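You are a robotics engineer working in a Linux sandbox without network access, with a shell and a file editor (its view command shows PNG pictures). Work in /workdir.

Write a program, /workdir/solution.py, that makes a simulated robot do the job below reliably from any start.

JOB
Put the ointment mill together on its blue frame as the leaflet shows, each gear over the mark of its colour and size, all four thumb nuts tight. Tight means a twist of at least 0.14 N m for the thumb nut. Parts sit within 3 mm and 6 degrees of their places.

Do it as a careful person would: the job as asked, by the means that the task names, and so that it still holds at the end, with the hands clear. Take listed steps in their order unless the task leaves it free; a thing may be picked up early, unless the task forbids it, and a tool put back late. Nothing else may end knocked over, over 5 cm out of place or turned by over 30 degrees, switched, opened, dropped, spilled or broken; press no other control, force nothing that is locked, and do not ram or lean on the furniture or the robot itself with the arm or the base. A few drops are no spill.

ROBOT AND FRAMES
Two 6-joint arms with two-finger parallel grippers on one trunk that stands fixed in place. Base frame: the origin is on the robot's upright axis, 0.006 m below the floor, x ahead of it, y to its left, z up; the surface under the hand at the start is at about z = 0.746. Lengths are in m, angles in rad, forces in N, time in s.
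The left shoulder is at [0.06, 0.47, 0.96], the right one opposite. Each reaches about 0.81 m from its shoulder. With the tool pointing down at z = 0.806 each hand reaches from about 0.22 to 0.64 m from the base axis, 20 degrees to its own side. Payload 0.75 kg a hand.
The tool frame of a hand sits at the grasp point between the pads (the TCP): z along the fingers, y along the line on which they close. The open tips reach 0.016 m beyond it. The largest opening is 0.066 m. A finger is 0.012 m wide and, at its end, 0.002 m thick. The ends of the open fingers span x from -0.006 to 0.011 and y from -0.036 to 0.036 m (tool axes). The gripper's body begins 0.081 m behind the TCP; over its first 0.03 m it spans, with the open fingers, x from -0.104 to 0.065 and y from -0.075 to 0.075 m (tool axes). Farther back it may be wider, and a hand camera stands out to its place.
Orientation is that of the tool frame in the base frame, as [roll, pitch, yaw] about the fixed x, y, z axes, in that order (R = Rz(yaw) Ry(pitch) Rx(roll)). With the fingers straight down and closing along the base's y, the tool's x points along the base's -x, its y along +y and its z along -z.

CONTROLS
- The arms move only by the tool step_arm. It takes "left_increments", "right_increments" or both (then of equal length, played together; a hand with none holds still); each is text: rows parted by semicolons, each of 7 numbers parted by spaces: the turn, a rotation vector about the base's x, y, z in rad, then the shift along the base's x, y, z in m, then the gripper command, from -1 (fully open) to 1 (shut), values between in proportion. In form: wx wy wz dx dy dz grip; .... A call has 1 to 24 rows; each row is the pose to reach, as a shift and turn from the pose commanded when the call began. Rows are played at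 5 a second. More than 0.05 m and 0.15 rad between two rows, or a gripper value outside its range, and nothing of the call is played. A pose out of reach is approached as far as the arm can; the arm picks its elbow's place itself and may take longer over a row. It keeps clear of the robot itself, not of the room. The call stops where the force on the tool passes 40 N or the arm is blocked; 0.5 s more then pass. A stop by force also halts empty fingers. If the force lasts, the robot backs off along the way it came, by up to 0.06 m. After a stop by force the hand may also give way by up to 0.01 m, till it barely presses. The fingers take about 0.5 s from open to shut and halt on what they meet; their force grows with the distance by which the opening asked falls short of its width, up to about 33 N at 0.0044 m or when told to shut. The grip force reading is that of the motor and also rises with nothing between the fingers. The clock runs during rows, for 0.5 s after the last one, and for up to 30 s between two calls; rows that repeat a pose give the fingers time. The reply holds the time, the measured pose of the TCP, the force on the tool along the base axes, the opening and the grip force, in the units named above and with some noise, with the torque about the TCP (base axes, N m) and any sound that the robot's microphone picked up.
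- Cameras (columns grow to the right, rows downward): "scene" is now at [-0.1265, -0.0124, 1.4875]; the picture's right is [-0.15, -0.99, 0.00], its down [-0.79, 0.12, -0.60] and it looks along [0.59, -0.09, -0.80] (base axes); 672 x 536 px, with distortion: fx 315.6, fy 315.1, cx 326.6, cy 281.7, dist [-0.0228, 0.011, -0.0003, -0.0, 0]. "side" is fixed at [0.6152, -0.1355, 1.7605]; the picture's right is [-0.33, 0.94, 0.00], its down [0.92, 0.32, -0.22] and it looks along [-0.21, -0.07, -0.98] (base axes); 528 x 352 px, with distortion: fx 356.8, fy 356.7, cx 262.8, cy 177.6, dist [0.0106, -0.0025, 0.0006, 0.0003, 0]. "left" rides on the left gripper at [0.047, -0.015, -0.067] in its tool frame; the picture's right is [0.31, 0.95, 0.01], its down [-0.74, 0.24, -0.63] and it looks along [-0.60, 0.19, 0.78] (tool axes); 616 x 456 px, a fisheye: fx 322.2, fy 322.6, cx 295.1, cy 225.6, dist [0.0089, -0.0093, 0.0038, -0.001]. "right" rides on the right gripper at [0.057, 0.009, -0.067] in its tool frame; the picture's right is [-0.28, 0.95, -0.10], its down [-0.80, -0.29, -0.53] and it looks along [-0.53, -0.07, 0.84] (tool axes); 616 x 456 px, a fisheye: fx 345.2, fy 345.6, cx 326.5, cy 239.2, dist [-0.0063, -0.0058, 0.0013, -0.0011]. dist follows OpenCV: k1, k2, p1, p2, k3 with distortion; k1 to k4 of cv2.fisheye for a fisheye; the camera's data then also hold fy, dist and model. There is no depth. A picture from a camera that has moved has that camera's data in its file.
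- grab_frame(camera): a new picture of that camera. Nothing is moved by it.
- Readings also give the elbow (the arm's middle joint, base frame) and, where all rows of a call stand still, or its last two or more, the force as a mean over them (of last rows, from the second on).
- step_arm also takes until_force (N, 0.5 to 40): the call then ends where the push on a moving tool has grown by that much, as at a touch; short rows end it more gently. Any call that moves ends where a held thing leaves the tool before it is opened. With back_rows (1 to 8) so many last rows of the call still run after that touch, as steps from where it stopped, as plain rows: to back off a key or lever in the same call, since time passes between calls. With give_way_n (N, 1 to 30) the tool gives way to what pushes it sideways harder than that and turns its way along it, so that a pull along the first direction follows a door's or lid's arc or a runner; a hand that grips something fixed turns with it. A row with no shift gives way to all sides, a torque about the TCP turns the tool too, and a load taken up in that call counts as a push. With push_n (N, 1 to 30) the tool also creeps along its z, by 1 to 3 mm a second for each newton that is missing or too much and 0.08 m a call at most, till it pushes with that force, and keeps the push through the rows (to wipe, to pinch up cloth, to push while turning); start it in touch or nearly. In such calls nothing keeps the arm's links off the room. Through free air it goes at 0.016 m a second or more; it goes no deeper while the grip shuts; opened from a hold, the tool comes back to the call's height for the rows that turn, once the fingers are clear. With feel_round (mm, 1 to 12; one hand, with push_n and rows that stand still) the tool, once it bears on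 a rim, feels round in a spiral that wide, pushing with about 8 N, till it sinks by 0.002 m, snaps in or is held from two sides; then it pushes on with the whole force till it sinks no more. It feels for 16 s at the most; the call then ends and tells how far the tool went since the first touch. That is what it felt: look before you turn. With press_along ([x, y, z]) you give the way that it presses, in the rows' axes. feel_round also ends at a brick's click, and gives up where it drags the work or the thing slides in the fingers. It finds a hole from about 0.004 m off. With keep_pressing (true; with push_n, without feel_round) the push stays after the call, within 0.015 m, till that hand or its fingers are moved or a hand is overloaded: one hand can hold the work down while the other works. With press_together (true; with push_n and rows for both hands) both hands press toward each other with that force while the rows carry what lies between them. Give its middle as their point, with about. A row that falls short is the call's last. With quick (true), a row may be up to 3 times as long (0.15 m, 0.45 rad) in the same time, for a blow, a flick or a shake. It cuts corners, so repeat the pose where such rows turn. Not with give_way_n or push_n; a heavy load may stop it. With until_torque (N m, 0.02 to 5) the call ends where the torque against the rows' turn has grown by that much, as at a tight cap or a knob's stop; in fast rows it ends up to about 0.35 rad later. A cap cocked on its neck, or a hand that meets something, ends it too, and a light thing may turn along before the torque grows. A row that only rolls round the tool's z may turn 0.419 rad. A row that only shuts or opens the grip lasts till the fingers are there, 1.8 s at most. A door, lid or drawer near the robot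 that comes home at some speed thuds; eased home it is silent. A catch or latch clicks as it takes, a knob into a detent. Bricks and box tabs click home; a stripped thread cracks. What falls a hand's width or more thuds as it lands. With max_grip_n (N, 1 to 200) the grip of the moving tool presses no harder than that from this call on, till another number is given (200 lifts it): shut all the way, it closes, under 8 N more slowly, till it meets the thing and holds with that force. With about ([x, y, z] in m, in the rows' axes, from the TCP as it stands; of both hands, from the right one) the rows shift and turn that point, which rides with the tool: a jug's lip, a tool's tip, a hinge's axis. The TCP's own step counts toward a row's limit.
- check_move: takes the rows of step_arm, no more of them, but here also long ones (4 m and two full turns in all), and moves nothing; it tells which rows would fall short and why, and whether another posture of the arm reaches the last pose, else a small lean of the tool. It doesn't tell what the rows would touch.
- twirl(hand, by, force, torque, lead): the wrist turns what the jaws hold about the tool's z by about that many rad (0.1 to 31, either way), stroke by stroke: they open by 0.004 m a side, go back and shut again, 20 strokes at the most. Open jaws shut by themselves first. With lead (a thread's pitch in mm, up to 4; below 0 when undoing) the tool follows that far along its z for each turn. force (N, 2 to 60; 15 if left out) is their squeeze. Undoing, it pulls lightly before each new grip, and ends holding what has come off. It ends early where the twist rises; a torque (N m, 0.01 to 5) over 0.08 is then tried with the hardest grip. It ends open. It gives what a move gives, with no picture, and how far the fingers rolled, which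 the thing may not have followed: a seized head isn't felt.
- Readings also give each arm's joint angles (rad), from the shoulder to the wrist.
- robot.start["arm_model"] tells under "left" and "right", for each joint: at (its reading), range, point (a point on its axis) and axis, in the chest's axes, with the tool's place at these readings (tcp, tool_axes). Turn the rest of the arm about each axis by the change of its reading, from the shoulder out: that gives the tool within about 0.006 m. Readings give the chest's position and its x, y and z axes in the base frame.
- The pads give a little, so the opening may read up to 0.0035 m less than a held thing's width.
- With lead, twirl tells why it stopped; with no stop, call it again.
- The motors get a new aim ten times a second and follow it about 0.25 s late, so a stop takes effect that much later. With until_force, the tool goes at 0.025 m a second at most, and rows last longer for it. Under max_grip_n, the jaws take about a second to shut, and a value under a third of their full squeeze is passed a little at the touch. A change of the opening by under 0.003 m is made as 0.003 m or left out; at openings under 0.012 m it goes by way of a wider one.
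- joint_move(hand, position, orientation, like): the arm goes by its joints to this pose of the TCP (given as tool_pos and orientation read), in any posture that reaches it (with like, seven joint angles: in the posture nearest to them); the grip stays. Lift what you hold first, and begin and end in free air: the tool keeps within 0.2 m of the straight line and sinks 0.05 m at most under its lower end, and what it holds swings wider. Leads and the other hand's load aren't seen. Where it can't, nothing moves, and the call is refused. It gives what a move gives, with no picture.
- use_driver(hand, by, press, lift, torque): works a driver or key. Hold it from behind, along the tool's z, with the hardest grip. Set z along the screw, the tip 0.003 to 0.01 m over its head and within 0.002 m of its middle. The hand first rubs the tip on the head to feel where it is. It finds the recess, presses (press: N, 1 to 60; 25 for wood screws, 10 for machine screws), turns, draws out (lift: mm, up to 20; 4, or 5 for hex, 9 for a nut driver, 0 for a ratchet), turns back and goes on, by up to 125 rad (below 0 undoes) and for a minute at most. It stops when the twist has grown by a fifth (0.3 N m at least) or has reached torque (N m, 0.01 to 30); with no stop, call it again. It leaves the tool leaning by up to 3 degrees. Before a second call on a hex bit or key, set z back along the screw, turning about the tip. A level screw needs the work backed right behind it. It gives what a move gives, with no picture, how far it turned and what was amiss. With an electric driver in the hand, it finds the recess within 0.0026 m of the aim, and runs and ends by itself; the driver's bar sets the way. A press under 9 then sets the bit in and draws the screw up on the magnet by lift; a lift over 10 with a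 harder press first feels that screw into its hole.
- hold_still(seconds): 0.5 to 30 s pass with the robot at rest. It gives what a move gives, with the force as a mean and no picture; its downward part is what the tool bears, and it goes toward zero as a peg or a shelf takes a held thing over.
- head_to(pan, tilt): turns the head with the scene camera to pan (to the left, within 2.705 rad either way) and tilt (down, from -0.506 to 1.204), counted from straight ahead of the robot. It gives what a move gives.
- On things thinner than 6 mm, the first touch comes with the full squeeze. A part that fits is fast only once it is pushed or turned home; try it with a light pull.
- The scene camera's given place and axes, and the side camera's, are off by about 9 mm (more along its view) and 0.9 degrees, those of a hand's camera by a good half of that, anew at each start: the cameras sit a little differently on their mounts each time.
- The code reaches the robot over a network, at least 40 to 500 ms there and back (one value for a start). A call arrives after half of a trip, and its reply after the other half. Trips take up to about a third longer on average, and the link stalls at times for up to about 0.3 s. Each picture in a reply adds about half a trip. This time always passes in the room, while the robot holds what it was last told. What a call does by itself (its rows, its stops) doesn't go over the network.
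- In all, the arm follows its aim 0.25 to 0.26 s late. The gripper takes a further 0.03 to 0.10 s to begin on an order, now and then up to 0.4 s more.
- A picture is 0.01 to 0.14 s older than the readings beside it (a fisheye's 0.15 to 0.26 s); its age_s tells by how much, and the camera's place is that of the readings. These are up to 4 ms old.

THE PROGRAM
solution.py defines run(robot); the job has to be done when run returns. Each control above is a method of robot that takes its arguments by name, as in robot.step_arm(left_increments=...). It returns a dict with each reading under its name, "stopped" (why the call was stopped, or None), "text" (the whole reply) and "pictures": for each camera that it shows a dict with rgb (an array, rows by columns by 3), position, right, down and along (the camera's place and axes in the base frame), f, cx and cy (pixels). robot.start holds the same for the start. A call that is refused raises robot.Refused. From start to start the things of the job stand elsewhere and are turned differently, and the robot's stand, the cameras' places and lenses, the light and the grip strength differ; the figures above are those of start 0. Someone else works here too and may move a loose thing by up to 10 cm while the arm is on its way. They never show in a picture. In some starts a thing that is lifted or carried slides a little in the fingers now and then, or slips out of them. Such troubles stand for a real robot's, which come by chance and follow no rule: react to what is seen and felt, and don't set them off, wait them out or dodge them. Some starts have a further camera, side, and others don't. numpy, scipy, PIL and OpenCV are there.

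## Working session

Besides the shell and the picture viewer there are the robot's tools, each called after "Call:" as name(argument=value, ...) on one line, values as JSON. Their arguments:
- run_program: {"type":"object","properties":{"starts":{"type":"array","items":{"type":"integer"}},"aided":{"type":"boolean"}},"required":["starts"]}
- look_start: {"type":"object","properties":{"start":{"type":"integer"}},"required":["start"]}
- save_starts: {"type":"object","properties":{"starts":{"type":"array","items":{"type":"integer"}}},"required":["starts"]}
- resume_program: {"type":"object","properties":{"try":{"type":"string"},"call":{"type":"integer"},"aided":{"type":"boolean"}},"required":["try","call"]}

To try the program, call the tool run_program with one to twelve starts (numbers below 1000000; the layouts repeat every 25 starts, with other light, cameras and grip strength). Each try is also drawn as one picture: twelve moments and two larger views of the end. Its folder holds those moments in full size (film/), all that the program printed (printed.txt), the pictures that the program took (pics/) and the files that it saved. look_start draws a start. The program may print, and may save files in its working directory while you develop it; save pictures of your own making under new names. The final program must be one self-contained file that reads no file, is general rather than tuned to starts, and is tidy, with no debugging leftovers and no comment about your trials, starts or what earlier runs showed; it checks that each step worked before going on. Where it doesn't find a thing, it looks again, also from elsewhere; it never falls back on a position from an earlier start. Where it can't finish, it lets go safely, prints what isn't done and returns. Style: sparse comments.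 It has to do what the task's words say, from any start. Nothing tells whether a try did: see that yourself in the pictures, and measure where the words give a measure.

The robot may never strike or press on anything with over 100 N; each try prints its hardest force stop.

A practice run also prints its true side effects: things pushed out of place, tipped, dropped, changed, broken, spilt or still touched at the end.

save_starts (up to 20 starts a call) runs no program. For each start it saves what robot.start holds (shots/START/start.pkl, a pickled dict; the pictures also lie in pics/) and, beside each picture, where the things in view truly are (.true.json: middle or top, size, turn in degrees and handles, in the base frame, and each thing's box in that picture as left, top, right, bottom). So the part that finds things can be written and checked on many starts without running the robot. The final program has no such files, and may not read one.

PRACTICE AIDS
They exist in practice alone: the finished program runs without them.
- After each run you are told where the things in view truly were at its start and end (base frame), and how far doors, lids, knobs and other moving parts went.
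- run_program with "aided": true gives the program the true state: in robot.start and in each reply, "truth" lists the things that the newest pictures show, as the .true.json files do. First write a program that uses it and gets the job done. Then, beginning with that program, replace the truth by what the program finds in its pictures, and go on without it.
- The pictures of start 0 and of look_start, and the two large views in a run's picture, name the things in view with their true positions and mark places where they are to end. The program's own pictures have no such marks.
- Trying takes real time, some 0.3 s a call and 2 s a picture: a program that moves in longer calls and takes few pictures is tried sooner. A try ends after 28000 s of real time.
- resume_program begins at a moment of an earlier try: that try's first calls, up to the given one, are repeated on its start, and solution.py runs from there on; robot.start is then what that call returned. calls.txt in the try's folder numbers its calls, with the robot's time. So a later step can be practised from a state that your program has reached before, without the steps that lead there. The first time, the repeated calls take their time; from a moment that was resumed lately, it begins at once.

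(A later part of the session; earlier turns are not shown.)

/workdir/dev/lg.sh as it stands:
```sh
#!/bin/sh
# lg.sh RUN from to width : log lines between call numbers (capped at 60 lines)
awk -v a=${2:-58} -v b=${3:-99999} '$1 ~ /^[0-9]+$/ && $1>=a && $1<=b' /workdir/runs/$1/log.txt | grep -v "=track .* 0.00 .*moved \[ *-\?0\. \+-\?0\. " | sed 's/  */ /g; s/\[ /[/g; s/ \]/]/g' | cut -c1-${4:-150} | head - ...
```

```bash
cd /workdir && cat src/l_job.py
```

```text
# ---------------------------------------------------------------- the job

class Assembly(Handler):
    """The steps of the leaflet."""

    def __init__(self, robot):
        super().__init__(robot)
        self.frame_way = []

    def persist(self, step, *arguments, tries=7):
        for _ in range(tries - 1):
            try:
                return step(*arguments)
            except Trouble as trouble:
                self.recover(trouble)
        return step(*arguments)

    def recover(self, trouble):
        """Empties the hands and finds again what was lost."""
        lost = [trouble.part]
        for arm in self.arms:
            self.plan.failures.append((arm, arm.hand.T))
            lost.append(self.let_go(arm))
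        if self.world.frame in lost:
            self.regain_frame()
        for part in self.world.parts[:]:
            if part in lost:
                self.regain(part)

    def let_go(self, arm):
        """Puts down what the hand holds and takes the hand into free air; gives that part if its place is in doubt."""
        part, world = arm.load, self.world
        if part and arm.holding:
            with part.supposed(part.origin):
                carry = self.plan.ferry(part, [world.frame.solid()], [arm], [part.carry.grasp])
            with contextlib.suppress(Trouble):
                return self.set_down(part, carry.target if carry else part.origin)
        if arm.load and arm.holding:
            self.sink(arm, shifted(part.T, EZ * (world.height - part.solid().bottom)), 0)
        if arm.load:
            world.let_fall(part)
            arm.load = None
        if arm.grip == 0:
            arm.set_grip(min(WIDEST, max(arm.opening, arm.width) + 8 * MM))
        if part or not self.plan.in_air(self.plan.swept(arm, arm.q), world.solids()):
            self.back_off(arm)
        return part

    def put_aside(self, part, carry):
        self.pick(part, carry)
        self.set_down(part, carry.target)

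    def clear_way(self, body, track, blockers):
        keep_out = [self.world.cradle.solid(self.world.cradle_home), self.world.frame.solid(self.frame_way[-1])]
        for part in blockers[:]:
            carry = self.plan.ferry(part, keep_out + [body.solid(T) for T in track])
            if carry:
                self.put_aside(part, carry)
                blockers.remove(part)
        if blockers:
            raise Trouble(f"there is no way to move the {blockers[0].name}", blockers[0])

    def shift_cradle(self, track):
        """Slides the cradle by one of the rollers that lie in it."""
        world = self.world
        carry, handle = self.easiest(world.cradled, lambda part: track[-1] @ part.offset.value)
        if not carry:
            raise Trouble("the rollers are out of reach")
        self.slide(world.cradle, handle, [carry], track)
        world.doubt(world.cradle, 5 * MM, 4 * DEG)
        for roller in world.cradled:
            world.doubt(roller, 1.2 * MM, 0.7 * DEG)
        if not self.follow(world.cradle, world.cradled, [self.rig.look(carry.arm)]):
            raise Lost(handle)

    def least_bend(self, cradle):
        """How straight an elbow gets in fetching the rollers with the cradle at this pose; 0 where one can't be had."""
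        world, bends = self.world, [FAIR_BEND]
        with world.frame.supposed(self.frame_way[-1]), world.cradle.supposed(cradle):
            for roller in world.cradled:
                carry = self.plan.best_carry(roller, [world.seat_pose(dict(STEPS)[roller.kind])])
                bends.append(carry.arm.solve(roller.T @ self.plan.hold(carry.grasp))[2] if carry else 0.0)
        return min(bends)

    def draw_cradle(self, reach):
        """Draws the cradle in till its rollers are within that reach, or farther where that eases the elbow."""
        keep_out = [self.world.frame.solid(T) for T in self.frame_way]
        options = [self.plan.cradle_track(within, keep_out) for within in np.arange(max(reach, 0.5), 0.48, -0.025)]
        track, blockers = max(options, key=lambda option: round(self.least_bend(shifted(option[0][-1], EX * 8 * MM)), 1))
        self.clear_way(self.world.cradle, track, blockers)
        self.shift_cradle(track)

    def bring_rollers(self):
        """Draws the cradle nearer where a roller would be too heavy for the outstretched arm."""
        cradle, self.frame_way = self.world.cradle, self.plan.frame_track()[0]
        for kind in ROLLERS:
            self.search_table(kind)
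        for _ in range(2):
            farthest = self.plan.roller_reach(cradle.T)
            if farthest > EASY_REACH + 0.015 or self.least_bend(cradle.T) < 0.8 * FAIR_BEND:
                self.draw_cradle(min(EASY_REACH, farthest - 0.02))

    def return_cradle(self):
        cradle, home = self.world.cradle, self.world.cradle_home
        for _ in range(2):
            way = gap(home, cradle.T)[:3] * (1, 1, 0)
            if norm(way) > 0.035:
                short = 0.025 * (self.plan.roller_reach(home) > EASY_REACH)
                self.shift_cradle(line(cradle.T, shifted(cradle.T, way - capped(way, short)), 0.025))

    def bring_frame(self):
        """Slides the frame into easy reach, after clearing its way."""
        frame = self.world.frame
        for _ in range(4):
            if frame.T[0, 3] < 0.37 and np.isfinite(self.plan.work_strain(frame.T, 8 * MM)):
                return
            self.frame_way, blockers = self.plan.frame_track()
            self.clear_way(frame, self.frame_way, blockers)
            self.slide(frame, frame, *self.plan.stud_holds(self.frame_way))
            self.world.doubt(frame, 5 * MM, 3 * DEG)
            if not self.follow_mill([self.rig.look(arm) for arm in self.arms]):
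                raise Lost(frame)
        raise Trouble("the frame doesn't come into reach")

    def easiest(self, parts, target_of):
        options = [(self.plan.best_carry(part, [target_of(part)]), part) for part in parts]
        return min(options, key=lambda option: option[0].cost if option[0] else np.inf)

    def hand_on(self, parts, seat, limit):
        """Sets one of the parts, the uppermost first, down where it is easier to take to its seat."""
        for part in sorted(parts, key=lambda part: -part.solid().middle[2]):
            carry = self.plan.relay(part, self.world.seat_pose(seat), limit)
            if carry:
                self.put_aside(part, carry)
                return True
        return False

    def install(self, kind, seat):
        world = self.world
        self.search_table(kind)
        if kind in ROLLERS and [part.parent for part in world.loose(*ROLLERS)] == [world.cradle]:
            self.return_cradle()
        for _ in range(5):
            parts = [part for part in world.loose(kind) if part.parent is world.frame] or world.loose(kind)
            if self.misfit(parts[0], world.place(parts[0], seat, parts[0].T).T) < 1:
                parts[0].seat = seat
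                return
            carry, part = self.easiest(parts, lambda part: world.seat_pose(seat))
            cost = carry.cost if carry else np.inf
            if cost > HARD and self.hand_on([part] if carry else parts, seat, cost / 2):
                continue
            if not carry:
                break
            self.pick(part, carry)
            return self.fit_in(part, seat)
        if kind in ROLLERS and world.cradled:
            self.draw_cradle(self.plan.roller_reach(world.cradle.T) - 0.04)
        raise Trouble(f"the {kind.name} is out of reach", part)

    def tighten(self, nut):
        world, seat = self.world, nut.seat
        place = world.place(nut, seat, nut.T)
        with nut.supposed(place.T):
            carry = self.plan.best_carry(nut, [place.T], holds=[grasp for grasp in NUT.grasps if grasp.R[2, 2] < -0.999])
        if not carry:
            raise Trouble("a thumb nut is out of reach")
        arm, spot = carry.arm, Node(place, pose(EZ * (0.027 - THREAD * world.size), carry.grasp.R))
        self.park(arm.other)
        arm.grip = self.plan.opening(carry.grasp)
        self.travel(arm, shifted(spot.T, EZ * 0.035))
        if not self.follow_mill([self.rig.look(arm)]):
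            raise Lost(world.frame)
        self.close_in(arm, spot.T)
        arm.relax()
        self.screw_down(nut, carry, spot.T[:3, 3], place.T[2, 3] - THREAD * world.size)
        self.back_off(arm)
        nut.tight = True
        nut.hang(world.frame, world.place(nut, seat, nut.T).T)
        views = [self.rig.look(arm)]
        self.follow_mill(views)
        self.check_seat(nut, seat, views)

    def complete(self, kind, seat):
        if not self.world.occupant(seat):
            self.install(kind, seat)
        if kind is NUT and not self.world.occupant(seat).tight:
            self.tighten(self.world.occupant(seat))

    def inspect(self):
        """Looks at the finished mill from both sides: the parts that only rest on it must still be in place."""
        for arm in self.arms:
            self.park(arm)
        views = [self.look_from(arm, T) for arm in self.arms
                 for T in self.plan.tour(arm, self.world.frame.T[:3, 3] + EZ * 0.06, 1)]
        self.follow_mill(views)
        for part in self.world.mill:
            if part.kind in (POT, CHUTE, GUARD, HOPPER):
                self.check_seat(part, part.seat, views)

    def build(self):
        for kind, seat in STEPS:
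            self.persist(self.complete, kind, seat)
        self.inspect()

    def assemble(self):
        self.survey()
        self.persist(self.bring_rollers)
        self.persist(self.bring_frame)
        self.persist(self.build, tries=2)

    def withdraw(self):
        for step in (self.let_go, self.park):
            for arm in self.arms:
                with contextlib.suppress(Trouble):
                    step(arm)

    def left_undone(self):
        for kind, seat in STEPS:
            part = self.world.occupant(seat)
            if not part or (kind is NUT and not part.tight):
                yield f"{'tighten' if part else 'fit'} the {kind.name}"


def run(robot):
    job = Assembly(robot)
    try:
        job.assemble()
    except Exception as trouble:
        print(f"Giving up: {trouble}.")
    job.withdraw()
    undone = ", ".join(job.left_undone())
    print(f"Not done: {undone}." if undone else "The mill is together and its four thumb nuts are tight.")
```

```bash
cd /workdir && cat dev/rise.py; python3 dev/rise.py 031 | tail -30; python3 dev/rise.py 030 | tail -12
```

```text
import re,glob,sys,numpy as np
np.set_printoptions(precision=1,suppress=True,linewidth=200)
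R={}; G=[]
for d in sorted(sum((glob.glob('/workdir/runs/'+a+'*') for a in sys.argv[1:]),[])):
    log=open(d+'/log.txt').read().split('\n'); M={int(l.split()[0]):l for l in open(d+'/moves.txt')}
    z=lambda n: np.array(re.search(r'\[(.*?)\]',M[n])[1].split(),float)
    on=False
    for l in log:
        if ' screw_down' in l and 'TROUB' not in l: on=True; k=0; n0=int(l.split()[0])
        elif on and '=set_grip' in l:
            n=int(l.split()[0])
            if ' 0.00 ' in l: a=n
            else:
                dz=z(n-1)[2]-z(a)[2]; R.setdefault(k,[]).append((dz,z(a)[2]-z(n0)[2]))
                if k==0 and dz>1.2: print(d[-12:],a,'dz %.1f'%dz,'calls before',a-n0,[z(i)[2] for i in range(n0-1,n+1)])
                k+=1
        elif on and '!!' not in l: on=False; G.append(k)
for k,v in R.items(): v=np.array(v); print(k,len(v),np.percentile(v[:,0],[0,5,50,95,100]),np.percentile(v[:,1],[0,5,50,95,100]))
print(np.bincount(G))
0 32 [-1.3 -1.  -0.7  0.1  0.5] [-6.9 -5.2 -0.3  0.8  2.5]
1 32 [-0.9 -0.9 -0.5  1.8  4.1] [-5.7 -4.4 -1.5 -0.6 -0.4]
2 32 [-0.9 -0.8 -0.5  0.1  0.8] [-5.4 -3.9 -1.8 -0.9  0.1]
3 32 [-1.  -0.9 -0.4  0.5  0.8] [-6.5 -4.4 -2.4 -0.7  1.2]
4 32 [-1.1 -0.7 -0.4  0.8  1.9] [-5.8 -4.6 -2.6 -0.3  0.4]
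5 32 [-1.  -0.7 -0.4  0.6  1.2] [-6.9 -5.2 -2.8 -0.9 -0.3]
6 24 [-0.7 -0.5 -0.1  0.4  0.5] [-6.3 -5.5 -3.  -0.8 -0.1]
7 8 [-0.2 -0.2  0.1  0.5  0.5] [-6.4 -6.1 -3.9 -3.6 -3.5]
8 1 [0. 0. 0. 0. 0.] [-4. -4. -4. -4. -4.]
[ 0  0  0  0  0  0  8 16  7  1]
030_start233 728 dz 3.3 calls before 3 [np.float64(894.3), np.float64(891.1), np.float64(892.1), np.float64(894.4), np.float64(894.9), np.float64(898.2), np.float64(896.9)]
0 31 [-1.6 -1.2 -0.6  0.3  3.3] [-4.7 -2.3 -0.1  2.1  3.8]
1 30 [-1.1 -1.  -0.6 -0.2  0.3] [-5.6 -4.1 -0.4  1.1  1.2]
2 30 [-0.9 -0.9 -0.5 -0.   0. ] [-5.7 -4.1 -1.   0.1  0.7]
3 30 [-1.  -0.9 -0.5  0.   0.3] [-7.1 -4.9 -1.6  0.1  1.9]
4 30 [-1.  -1.  -0.4  0.1  0.2] [-6.8 -5.3 -1.8  0.1  2. ]
5 30 [-1.1 -1.1 -0.4  0.   0.3] [-9.  -4.9 -2.1 -0.1  2.3]
6 22 [-1.  -0.8 -0.5  0.2  0.2] [-5.4 -4.9 -2.1 -0.7  0.3]
7 10 [-0.7 -0.7 -0.2  0.1  0.1] [-7.1 -6.1 -3.4 -1.9 -1.7]
[ 0  1  0  0  0  0  8 12 10]
```

```bash
cd /workdir && dev/lg.sh 031_start238 478 520 200 60
```

```text
 480 819 =follow_mill True ['0.72/990'] [-0.3 0. 0.1 0. 0. 0.1] [-0.1 0. 0. 0. 0. 0.] 
 480 819 =track guard 0.71 ['0.73/264'] moved [0.3 -0.5 -0. -0.4 0.1 -0.] 
 480 819 misfit guard 0.19 [0.5 0.2 -0. -0.1 -0.4 -0.1]
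 480 819 install clamp bar (-62,31,112,0)
 480 819 search_table clamp bar
 480 819 misfit clamp bar 135.74 [248.4 248.1 -105.3 -0. -0. -1.2]
 480 819 =best_carry clamp bar <right c1.6 lean8 drop0>
 480 819 =best_carry clamp bar <right c1.7 lean16 drop0>
 480 819 pick clamp bar <right c1.6 lean8 drop0>
 480 819 reach_for clamp bar <right c1.6 lean8 drop0>
 481 824 =travel right [587.5 -264.5 812.]@-0 [-7.2 -3.7 7.2 -0.8 1.2 0.2]
 483 826 =track clamp bar 0.69 ['0.73/133', 'p1.00', '0.68/131', 'p1.00'] moved [1.6 -0.3 -1.4 -0.1 0.1 -0.2] 
 485 829 =settle True 2 [0.3 0.7 -1.9 0.2 -0.6 0.1] b [1 -18 -9 3 -8 1] q3 0.92
 487 831 TROUBLE sight the clamp bar is not where it was
 487 831 recover the clamp bar is not where it was
 487 831 let_go left
 487 831 let_go right
 488 833 regain clamp bar
 488 833 search_table clamp bar
 489 836 =travel right [530.6 -318.8 929.]@30 [-2.7 -0.3 -6.8 -0.7 1.8 -0.2]
 492 841 =travel right [477. -440.5 932.3]@-23 [-1.8 -0.4 -3.8 0.1 1.5 0.2]
 496 850 =travel right [412.2 -199.5 952.7]@67 [-3.5 -2.1 2.2 -0.5 1.1 -0.2]
 498 852 =track clamp bar 0.69 ['0.69/590', 'p1.00'] moved [0.4 -1. -0. 0. -0. -0.1] 
 498 852 =track clamp bar 0.64 ['0.61/559', 'p1.00', '0.64/558', 'p1.00'] moved [-2. -2.2 -0.1 -0. 0. -177.9] 
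 498 852 =track clamp bar 0.37 ['0.37/614', 'p1.00', '0.36/612', 'p1.00'] moved [-2.1 -2.1 -0.2 0. 0. -2.7] 
 498 852 =track clamp bar 0.42 ['0.43/498', 'p1.00', '0.41/514', 'p1.00'] moved [0.4 -1.9 -0.2 -0. -0. 2.3] 
 498 852 =track clamp bar 0.43 ['0.42/452', 'p1.00', '0.43/464', 'p1.00'] moved [0.2 -2.6 -0. 0. -0. 178.3] 
 498 852 =track clamp bar 0.64 ['0.61/559', 'p1.00', '0.64/558', 'p1.00'] moved [-2. -2.2 -0.1 -0. 0. -177.8] 
 498 852 =track clamp bar 0.47 ['0.48/474', 'p1.00', '0.50/511', 'p1.00'] moved [-4.7 -2.3 1.4 2.2 0. 0.9] 
 498 852 =track clamp bar 0.48 ['0.48/477', 'p1.00', '0.49/478', 'p1.00'] moved [1.6 0.8 -1.6 -0.8 124.2 128.6] 
 498 852 =track clamp bar 0.48 ['0.60/312', 'p1.00', '0.58/306', 'p1.00'] moved [4.5 4.7 -2.4 -4.1 -7.9 -1.2] 
 498 852 =track clamp bar 0.58 ['0.72/307', 'p1.00', '0.65/305', 'p1.00'] moved [4.3 2.2 -1.4 -5.6 -5.7 -2.8] 
 498 852 =track clamp bar 0.36 ['0.48/311', 'p1.00', '0.49/300', 'p1.00'] moved [-0.8 11. -0. 110.8 -8.1 132.1] 
 498 852 =track clamp bar 0.64 ['0.69/339', 'p1.00', '0.67/296', 'p1.00'] moved [1.5 3.5 0.9 120.3 -5.3 128.6] 
 498 852 =track clamp bar 0.46 ['0.51/351', 'p1.00', '0.48/322', 'p1.00'] moved [0.6 6.7 3.6 107.1 -9.1 122.2] 
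 498 852 =track clamp bar 0.30 ['0.43/334', 'p1.00', '0.41/340', 'p1.00'] moved [1.9 7.3 1.3 -8.5 -9.7 -6.2] 
 498 852 =track clamp bar 0.48 ['0.62/285', 'p1.00', '0.61/295', 'p1.00'] moved [4.2 0.8 -1.7 -1.7 -8.3 1.] 
 498 852 =track clamp bar 0.54 ['0.61/290', 'p1.00', '0.60/296', 'p1.00'] moved [1.5 -1.3 -3.8 -113.5 3.9 -130.2] 
 498 852 =track clamp bar 0.56 ['0.65/332', 'p1.00', '0.61/336', 'p1.00'] moved [2.3 14.8 0.1 -4.8 -5.7 -4.4] 
 498 852 =track clamp bar 0.34 ['0.41/537', 'p1.00', '0.38/547', 'p1.00'] moved [-11.6 -1.2 -2.5 -12.6 0.5 0.9] 
 498 852 =track clamp bar 0.45 ['0.55/322', 'p1.00', '0.58/318', 'p1.00'] moved [0.9 8.7 0.3 113.5 -4.7 131.2] 
 498 852 =track clamp bar 0.32 ['0.44/335', 'p1.00', '0.44/352', 'p1.00'] moved [-0.2 5.6 2.7 -5.3 -8.8 -0.9] 
 498 852 =track clamp bar 0.43 ['0.56/267', 'p1.00', '0.50/267', 'p1.00'] moved [1.2 4.3 -2.4 0.8 -8.3 3.8] 
 498 852 =track clamp bar 0.38 ['0.51/297', 'p1.00', '0.50/298', 'p1.00'] moved [-1.5 6.9 1.4 -3.4 -11.1 -3.2] 
 498 852 =track clamp bar 0.44 ['0.48/358', 'p1.00', '0.53/346', 'p1.00'] moved [-1.4 15.4 1.9 117.3 -5.5 125.2] 
 498 852 =track clamp bar 0.37 ['0.37/614', 'p1.00', '0.37/606', 'p1.00'] moved [-2.1 -2.1 -0.2 0. 0. -2.7] 
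 498 852 =track clamp bar 0.37 ['0.48/366', 'p1.00', '0.50/354', 'p1.00'] moved [0.8 10.4 3.8 113.3 -4.8 131.8] 
 498 852 =track clamp bar 0.43 ['0.43/498', 'p1.00', '0.41/514', 'p1.00'] moved [0.5 -1.9 -0.2 -0. -0. 2.3] 
 498 852 =track clamp bar 0.47 ['0.60/315', 'p1.00', '0.54/258', 'p1.00'] moved [-0.1 3.7 -1.8 4.6 -4.2 6.2] 
 498 852 =track clamp bar 0.44 ['0.45/343', 'p1.00', '0.44/341', 'p1.00'] moved [0.6 10.5 2.7 -13.9 -5.2 -10.5] 
 498 852 =track clamp bar 0.58 ['0.67/294', 'p1.00', '0.65/305', 'p1.00'] moved [0.7 -0.4 -0.6 117.5 -4.7 134.5] 
 498 852 =track clamp bar 0.64 ['0.65/558', 'p1.00', '0.61/559', 'p1.00'] moved [0.1 -0.1 -0.1 -0. -0. -0.] 
 498 852 =track clamp bar 0.55 ['0.69/294', 'p1.00', '0.60/298', 'p1.00'] moved [0.1 0.2 -0.3 0. 1.8 -0.2] 
 498 852 =track clamp bar 0.52 ['0.62/307', 'p1.00', '0.63/300', 'p1.00'] moved [-0.9 2.8 0.7 114. -4.3 136.9] 
 498 852 =track clamp bar 0.55 ['0.61/298', 'p1.00', '0.59/306', 'p1.00'] moved [0.1 -0.1 -0.1 0.2 -1.2 -0.5] 
 498 852 =track clamp bar 0.47 ['0.58/316', 'p1.00', '0.60/301', 'p1.00'] moved [1.1 -0.4 -0.7 -106.9 5. -142.1] 
 498 852 =track clamp bar 0.48 ['0.49/480', 'p1.00', '0.49/480', 'p1.00'] moved [0.5 0.1 -0.1 0.1 0. 0.] 
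 498 852 =track clamp bar 0.50 ['0.56/346', 'p1.00', '0.55/344', 'p1.00'] moved [-0.5 1.7 0.5 106. -3.2 140.4] 
 498 852 =track clamp bar 0.64 ['0.65/558', 'p1.00', '0.61/559', 'p1.00'] moved [0.1 -0.1 -0.1 -0. -0. -0.] 
 498 852 =track clamp bar 0.59 ['0.65/304', 'p1.00', '0.68/295', 'p1.00'] moved [0.6 0.1 -0.4 118.1 -4.6 135.3] 
```

```bash
cd /workdir && ls runs/031_start238 | head -30; ls runs/031_start238/ov | awk -F_ '$1>=480 && $1<=520' | head -20; grep -n " 48[5-7] " runs/031_start238/log.txt | cut -c1-250; ls runs/031_start238/raw | awk -F_ '$1>=480 && $1<=520'
```

```text
calls.txt
ck_0080_bring_rollers.pkl
ck_0129_bring_frame.pkl
ck_0181_complete0.pkl
ck_0228_complete1.pkl
ck_0300_complete2.pkl
ck_0339_complete3.pkl
ck_0386_complete4.pkl
ck_0435_complete5.pkl
ck_0480_complete6.pkl
ck_0595_complete7.pkl
ck_0676_complete8.pkl
ck_0794_complete9.pkl
ck_0910_complete10.pkl
ck_1029_complete11.pkl
ck_1135_complete12.pkl
ck_1176_complete13.pkl
ck_1185_build.pkl
end.pkl
film
film.png
log.txt
moves.txt
ov
pics
printed.txt
raw
solution.py
st
0480_left.jpg
0483_right.jpg
0487_right.jpg
0491_right.jpg
0494_right.jpg
0498_right.jpg
0501_right.jpg
0504_right.jpg
0507_right.jpg
0510_right.jpg
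0513_right.jpg
0516_right.jpg
0519_right.jpg
1219: 485   829    =settle True 2 [ 0.3  0.7 -1.9  0.2 -0.6  0.1] b [  1 -18  -9   3  -8   1] q3 0.92
1220: 487   831     =track clamp bar 0.00 ['0.06/129', 'p1.00', '0.06/127', 'p1.00'] moved [ 0.  0.  0. -0. -0.  0.] 
1221: 487   831     TROUBLE sight the clamp bar is not where it was
1222: 487   831 recover the clamp bar is not where it was
1223: 487   831  let_go left
1224: 487   831  let_go right
0480_left.png
0480_left.truth
0483_right.png
0483_right.truth
0487_right.png
0487_right.truth
0491_right.png
0491_right.truth
0494_right.png
0494_right.truth
0498_right.png
0498_right.truth
0501_right.png
0501_right.truth
0504_right.png
0504_right.truth
0507_right.png
0507_right.truth
0510_right.png
0510_right.truth
0513_right.png
0513_right.truth
0516_right.png
0516_right.truth
0519_right.png
0519_right.truth
```

```bash
cd /workdir && awk '$1>=498 && $1<=560' runs/031_start238/log.txt | grep -v "=track clamp bar 0\.[0-6]" | cut -c1-200 | head -60; echo; awk '$1>=592 && $1<=640' runs/031_start240/log.txt | grep -v "=track clamp bar 0\.[0-5]" | cut -c1-200 | head -40
```

```text
 498   852    =find clamp bar
 498   852    slow find 30.75
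 499   886    =travel right [ 530.6 -318.8  929. ]@30 [-3.9 -1.   2.3 -0.6  0.9 -0.1]
 502   893    =travel right [ 538.4 -256.7 1019.8]@-30 [-6.  -2.9  4.  -0.3  0.9  0.2]
 505   900    =travel right [ 412.2 -199.5  952.7]@67 [-2.4 -0.9 -2.4 -1.3  1.6 -0.1]
 508   907    =travel right [ 385.1 -310.2  932.3]@-68 [-1.8  0.2  0.2 -0.4  1.  -0.3]
 511   913    =travel right [ 579.9 -307.1 1021. ]@-112 [-8.6 -1.2  3.1 -0.5  0.9 -0.1]
 514   918    =travel right [ 477.  -440.5  932.3]@-23 [-2.8  1.8 -0.3  0.1  1.6  0.3]
 516   920    =find clamp bar
 516   920    slow find 39.96
 516   920 install clamp bar (-62,31,112,0)
 516   920  search_table clamp bar
 517   954   =travel right [ 530.6 -318.8  929. ]@30 [-4.  -1.6  3.6 -0.1  0.9  0. ]
 520   959   =travel right [ 477.  -440.5  932.3]@-23 [-3.   2.7 -0.8 -0.   1.6  0.3]
 524   968   =travel right [ 412.2 -199.5  952.7]@67 [-3.6 -3.4  2.5 -0.5  0.8 -0.3]
 526   970   =track clamp bar 0.70 ['0.70/603', 'p1.00'] moved [-0.2  0.   0.1 -0.   0.  -0. ] 
 526   970   =find clamp bar
 526   970   slow find 28.93
 527  1004   =travel right [ 530.6 -318.8  929. ]@30 [-5.   0.3  2.7 -0.3  0.7  0.1]
 530  1011   =travel right [ 538.4 -256.7 1019.8]@-30 [-6.4 -3.2  2.8 -0.3  1.  -0. ]
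 533  1018   =travel right [ 412.2 -199.5  952.7]@67 [-1.1 -1.2 -2.6 -1.2  1.6 -0.2]
 536  1025   =travel right [ 385.1 -310.2  932.3]@-68 [-2.2 -0.  -1.1 -0.8  0.9 -0.3]
 539  1031   =travel right [ 579.9 -307.1 1021. ]@-112 [-8.9  0.3  4.4 -0.3  1.1 -0.2]
 542  1036   =travel right [ 477.  -440.5  932.3]@-23 [-0.7  3.9 -1.5  0.1  1.6  0.3]
 544  1038   =track clamp bar 0.71 ['0.71/1144', 'p1.00'] moved [ 0.1  0.1 -0.1  0.   0.   0.1] 
 544  1038    =track clamp bar 0.70 ['0.65/700', 'p1.00', '0.70/698', 'p1.00'] moved [  -2.1   -6.3   -6.5    1.4   73.6 -163.2] 
 544  1038   =find clamp bar
 544  1038   slow find 42.68
 544  1038  misfit clamp bar 124.21 [ 175.1  265.8 -105.6   -0.    -0.     1.8]
 544  1038  =best_carry clamp bar <right c2.0 lean16 drop0>
 544  1038  pick clamp bar <right c2.0 lean16 drop0>
 544  1038   reach_for clamp bar <right c2.0 lean16 drop0>
 545  1072    =travel right [ 595.1 -191.4  810.6]@-177 [-6.4 -2.9  5.6 -0.5  1.2 -0.1]
 548  1075    =settle True 1 [ 1.1  1.1  2.6  0.4 -0.7  0.6] b [ -2 -17 -12  -2   0   1] q3 0.83
 552  1080    =settle True 2 [ 0.7  0.1  0.1  0.5 -0.3 -0.4] b [ -2 -17 -11  -1   2  -1] q3 0.83
 553  1081    =settle False 1 [-0.6 -0.4 -0.8  0.3  0.2  0.2] b [ -2 -17 -11  -3   1   1] q3 0.83
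 555  1084    =settle True 2 [ 0.3 -0.4 -1.3  0.5 -0.1 -0.1] b [ -2 -19 -11  -1   1   0] q3 0.83
 555  1084    =settle True 0 [ 0.3 -0.4 -1.3  0.5 -0.1 -0.1] b [ -2 -19 -11  -1   1   0] q3 0.83
 556  1085   =set_grip right 0.00 16.30
 559  1088    =track clamp bar 0.70 ['0.76/74'] moved [ 0.  -0.  -0.9 -1.   0.5  0.3] 
 559  1088  fit_in clamp bar (-62,31,112,0)
 560  1093    =travel left [ 330.  450. 1060.]@0 [ 0.9  1.6 -1.1 -0.1  0.8 -0. ]

 592   904    =travel right [ 589.6 -290.1  809.6]@4 [-5.2 -4.4  6.5 -0.5  1.  -0.2]
 594   905     =track clamp bar 0.84 ['0.88/129', 'p1.00', '0.83/128', 'p1.00'] moved [ 1.2  0.5 -0.7 -0.   0.1 -0. ] 
 597   908    =settle True 3 [-0.1  1.8  1.   0.  -0.3  0.1] b [  2 -17 -14  -1  -1   0] q3 0.81
 599   909     TROUBLE sight the clamp bar is not where it was
 599   909 recover the clamp bar is not where it was
 599   909  let_go left
 599   909  let_go right
 600   911  regain clamp bar
 600   911   search_table clamp bar
 601   914    =travel right [ 530.6 -329.8  926.7]@30 [-1.5  0.6 -6.9 -0.5  1.9 -0.2]
 604   919    =travel right [ 566.7 -454.6  963.1]@-7 [-3.  -0.3  3.3 -0.1  1.1 -0.3]
 608   927    =travel right [ 424.1 -228.7  956.6]@67 [-0.8 -1.7 -2.8 -1.1  1.2 -0.5]
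 610   928    =track clamp bar 0.65 ['0.66/610', 'p1.00'] moved [ 1.1 -0.7 -0.   0.  -0.  -0.1] 
 610   928     =track clamp bar 0.66 ['0.63/515', 'p1.00', '0.67/520', 'p1.00'] moved [  1.3  -1.3  -0.2  -0.    0.1 178.6] 
 610   928     =track clamp bar 0.66 ['0.63/515', 'p1.00', '0.67/520', 'p1.00'] moved [  1.3  -1.3  -0.2  -0.    0.1 178.6] 
 610   928     =track clamp bar 0.67 ['0.67/520', 'p1.00', '0.63/515', 'p1.00'] moved [-0.1  0.2 -0.2  0.   0.  -0. ] 
 610   928     =track clamp bar 0.66 ['0.67/520', 'p1.00', '0.63/515', 'p1.00'] moved [-0.1  0.2 -0.1  0.   0.  -0. ] 
 610   928    =find clamp bar [ 509.  -291.2  741.5]@-89
 610   928    slow find 29.05
 610   928 install clamp bar (-62,31,112,0)
 610   928  search_table clamp bar
 610   928  misfit clamp bar 120.22 [ 211.5  220.8 -108.8    0.    -0.    -1.2]
 610   928  =best_carry clamp bar <right c1.2 lean0 drop0>
 610   928  =best_carry clamp bar <right c1.2 lean0 drop0>
 610   928  pick clamp bar <right c1.2 lean0 drop0>
 610   928   reach_for clamp bar <right c1.2 lean0 drop0>
 612   966    =travel right [ 554.8 -241.9  809.6]@0 [-5.7 -1.5  4.9 -0.5  0.8  0. ]
 614   968     =track clamp bar 0.75 ['0.79/119', 'p1.00', '0.73/121', 'p1.00'] moved [ 0.2  0.7 -0.5 -0.   0.   0.2] 
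 615   969    =settle True 1 [-0.2 -0.3  1.6 -0.3 -0.4  0.2] b [ -1 -17 -12   1   1  -1] q3 0.94
 617   970     =track clamp bar 0.71 ['0.74/124', 'p1.00', '0.70/125', 'p1.00'] moved [-0.5  0.1 -0.5 -0.   0.1  0.1] 
 619   972    =settle True 2 [ 0.1  0.7 -1.4  0.1 -0.2  0.1] b [ -1 -19 -13   1   0   1] q3 0.94
 620   973    =settle False 1 [ 0.7  1.1  1.8  0.1 -0.3  0.1] b [ -1 -18 -12  -1   0   2] q3 0.94
 622   975    =settle True 2 [-0.3 -0.1 -0.4 -0.3 -0.   0. ] b [ -1 -17 -12   1   2  -1] q3 0.93
 622   975    =settle True 0 [-0.3 -0.1 -0.4 -0.3 -0.   0. ] b [ -1 -17 -12   1   2  -1] q3 0.93
 623   976   =set_grip right 0.00 16.80
 626   979    =track clamp bar 0.67 ['0.70/119'] moved [ 0.9 -0.  -0.9 -0.1  1.   0. ] 
 626   979  fit_in clamp bar (-62,31,112,0)
 627   985    =travel left [ 330.  450. 1060.]@0 [ 2.4 -1.4 -0.9  0.1  0.7  0.1]
 628   990   =travel right [330.5 -32.3 906.4]@-158 [-2.  -1.6  0.5 -1.4  1.1  0. ]
 628   990   =vantage left [ 249.1  150.4 1005.7]@-60
```

```bash
cd /workdir && python3 dev/mont.py 4 0.7 n runs/031_start238/ov/0483_right.jpg runs/031_start238/ov/0487_right.jpg runs/031_start238/ov/0491_right.jpg runs/031_start238/ov/0494_right.jpg runs/031_start238/ov/0498_right.jpg runs/031_start238/ov/0504_right.jpg runs/031_start238/ov/0513_right.jpg runs/031_start238/ov/0516_right.jpg; cat src/j_work.py
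```

```text
# ---------------------------------------------------------------- moving about and looking

class Worker:
    """Moves the arms through free air and keeps the belief up to date."""

    def __init__(self, robot):
        self.world = World()
        self.belief = self.world.belief
        self.rig = Rig(robot, self.belief)
        self.arms = self.rig.arms
        self.plan = Planner(self.world, self.arms)

    def travel(self, arm, goal):
        for pace in np.array([1, 0.6, 0.4, 0.3]) * (0.028 if arm.load else 0.042):
            route = self.plan.route(arm, goal)
            if goal is not arm.parking and arm.other.grip and self.plan.crosses(arm, [arm.q] + route):
                self.park(arm.other)
            free = arm.follow(route, pace)
            if arm.load and not arm.holding:
                raise Lost(arm.load)
            if free and arm.ease():
                return arm.anchor() if arm.adrift and not arm.load else None
        raise Trouble(f"the {arm.name} arm doesn't get through")

    def park(self, arm):
        if norm(gap(arm.parking, arm.hand.T)[:3]) > 0.04:
            self.travel(arm, arm.parking)

    def look_from(self, arm, T):
        arm.grip = WIDEST
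        self.travel(arm, T)
        return self.rig.look(arm)

    def look_over(self, x, y, count=1):
        """Views of a place on the table by the hand on that side."""
        arm = self.arms[int(y < 0)]
        return [self.look_from(arm, T) for T in self.plan.tour(arm, np.array([x, y, self.world.height]), count)]

    def spot_frame(self):
        """Finds the frame roughly with the head's camera."""
        world, rest = self.world, pose(EZ * self.world.height)
        frame = Part(FRAME, world, rest)
        for pan, tilt, least in ((-0.1, 0.93, 0.72), (0.25, 0.8, 0.7), (-0.45, 0.8, 0.65), (0.0, 0.95, 0.5)):
            self.rig.turn_head(pan, tilt)
            view = self.rig.overview()
            world.doubt(frame, 8 * MM, 3 * DEG)
            before = self.belief.snapshot()
            peaks = scan([view], frame, rest, ((0.34, 0.76), (-0.36, 0.2)), [])
            if world.track(frame, [view], least, [T for _, T in peaks[:10]]):
                (x, y), yaw = frame.T[:2, 3], yaw_of(frame.T)
                self.belief.restore(before)
                frame.hang(world.table, flat_pose(x, y, world.height, yaw))
                world.doubt(frame, 0.017, 3 * DEG)
                world.frame = frame
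                return view
        raise Trouble("the frame is not to be seen")

    def calibrate(self, views, overview):
        """Learns the cameras' mounts from the fingers, and the arms' errors from the frame."""
        world, belief = self.world, self.belief
        for arm in self.arms:
            fit(belief, [(v, finger) for v in views if v.camera.offset is arm.mount for finger in v.blockers[:2]])
            belief.loosen(arm.mount, [0.3 * MM] * 3 + [0] * 3)
        for view in views:
            belief.start(view.camera.parent.offset, view.camera.parent.parent.slack())
        prior, good = belief.cov, []
        for view in views * 2:
            if view not in good and world.track(world.frame, [view]):
                good.append(view)
        if any(sum(view.camera.offset is arm.mount for view in good) < 3 for arm in self.arms):
            raise Trouble("the hands' cameras don't show the frame clearly")
        belief.cov = prior
        fit(belief, [(view, world.frame) for view in good], search=False)
        for settled in (world.scale, world.table.offset, *(arm.mount for arm in self.arms)):
            belief.fix(settled)
        belief.start(overview.camera.offset, [8 * MM, 8 * MM, 12 * MM] + [0.9 * DEG] * 3)
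        fit(belief, [(overview, world.frame)])

    def survey(self):
        world = self.world
        for arm in self.arms:
            self.park(arm)
        overview, near, wide = self.spot_frame(), [], []
        middle = world.frame.T[:3, 3]
        for arm in self.arms:
            near += [self.look_from(arm, T) for T in self.plan.tour(arm, middle + EZ * 0.04, 6)]
            for ahead, aside, slant in ((0.05, 0.27, 30), (-0.16, 0.22, 20)):
                target = middle + (ahead, aside * arm.side - 0.02, 0)
                wide.append(self.look_from(arm, outlook(arm, target, 0.38, 17, slant, 0)))
            self.park(arm)
        self.calibrate(near + wide, overview)
        for kind in KIT:
            world.find(kind, [overview] + wide + near[::2], count=self.missing(kind))
        for view in near + wide:
            self.belief.drop(view.camera.parent.offset)
        for kind in KIT:
            self.search_table(kind)
        world.bound(overview)

    def missing(self, kind):
        return sum(k is kind for k, _ in STEPS) - sum(part.kind is kind for part in self.world.parts)

    def search_table(self, wanted):
        """Looks the table over for the parts of one kind, from where one was last seen, and notes others that it finds."""
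        world, around = self.world, self.world.last_seen.get(wanted)
        places = [np.array(place) for place in itertools.product((0.34, 0.58), (0.24, 0.02, -0.2, -0.42))]
        if around is None:
            rounds = [(place, 3, fallen) for fallen in (False, True) for place in places]
        else:
            places.sort(key=lambda place: norm(place - around))
            rounds = [(around, 3, True), (around, 6, True)] + [(place, 3, True) for place in places]
        for turn, (place, count, fallen) in enumerate(rounds + [(place, 6, True) for place in places]):
            # A part that is still missing may lie under another, and show once that is gone.
            if not self.missing(wanted) or (around is not None and turn > 1 and world.loose(wanted)):
                return
            views = self.look_over(*place, count)
            if place is around:
                world.review(views, around)
            for kind in filter(self.missing, KIT):
                world.find(kind, views, np.c_[place - 0.14, place + 0.14], self.missing(kind), fallen)
        if self.missing(wanted):
            raise LookupError(f"a {wanted.name} is not to be found")

    def regain(self, part):
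        """Finds a part again, near where it was thought to be or else anywhere on the table."""
        world, around = self.world, part.T[:2, 3]
        if part.parent is not world.table:
            world.doubt(part, 5 * MM, 8 * DEG)
            if world.track(part, self.look_over(*around, 3), 0.5):
                return
        world.forget(part)
        self.search_table(part.kind)

    def follow(self, base, bodies, views):
        """Fits a base, by bodies that move with it, to new views."""
        before = self.belief.snapshot()
        for shift, turn in ((0.5 * MM, 0.2 * DEG), (6 * MM, 3 * DEG)):
            self.world.doubt(base, shift, turn, afresh=False)
            if fit(self.belief, [(view, body) for view in views for body in bodies], self.world.bodies)[0] > 0.5:
                return True
            self.belief.restore(before)
        return False

    def follow_mill(self, views):
        return self.follow(self.world.frame, self.world.mill, views)

    def regain_frame(self):
        """Finds the frame again after it has moved."""
        world, frame = self.world, self.world.frame
        for arm in self.arms:
            self.park(arm)
        view, (x, y) = self.rig.overview(), frame.T[:2, 3]
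        peaks = scan([view], frame, pose(EZ * world.height), ((x - 0.14, x + 0.14), (y - 0.14, y + 0.14)), [])
        world.doubt(frame, 6 * MM, 3 * DEG)
        world.track(frame, [view], 0.3, [frame.T] + [T for _, T in peaks[:4]])
        views = [self.look_from(arm, T) for arm in self.arms if not arm.load
                 for T in self.plan.tour(arm, frame.T[:3, 3] + EZ * 0.04, 1)]
        if not self.follow_mill(views):
            raise Trouble("the frame is not to be seen")

    def follow_load(self, arm, views):
        """Fits the part in the hand, which may have slid in the fingers."""
        part = arm.load
        for slide, swivel, least in ((2 * MM, 3 * DEG, 0.55), (6 * MM, 12 * DEG, 0.37), (6 * MM, 25 * DEG, 0.42)):
            about_tips = np.linalg.solve(twist_matrix(part.offset.value), twist_matrix(pose(TIP * 0.6)))
            self.belief.start(part.offset, about_tips * [slide, 0.5 * MM, slide, swivel / 2, swivel, swivel / 3])
            if self.world.track(part, views, least):
                return True
        return False

    def station(self, helper, part, poses):
        """Brings the free hand to where it can watch; gives the arms whose cameras are then of use."""
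        T = self.plan.vantage(helper, part, poses)
        for _ in range(2):
            if T is not None and not self.plan.crosses(helper, [helper.q] + self.plan.route(helper, T)):
                self.travel(helper, T)
                return [helper.other, helper]
            self.park(helper)
        return [helper.other]
```

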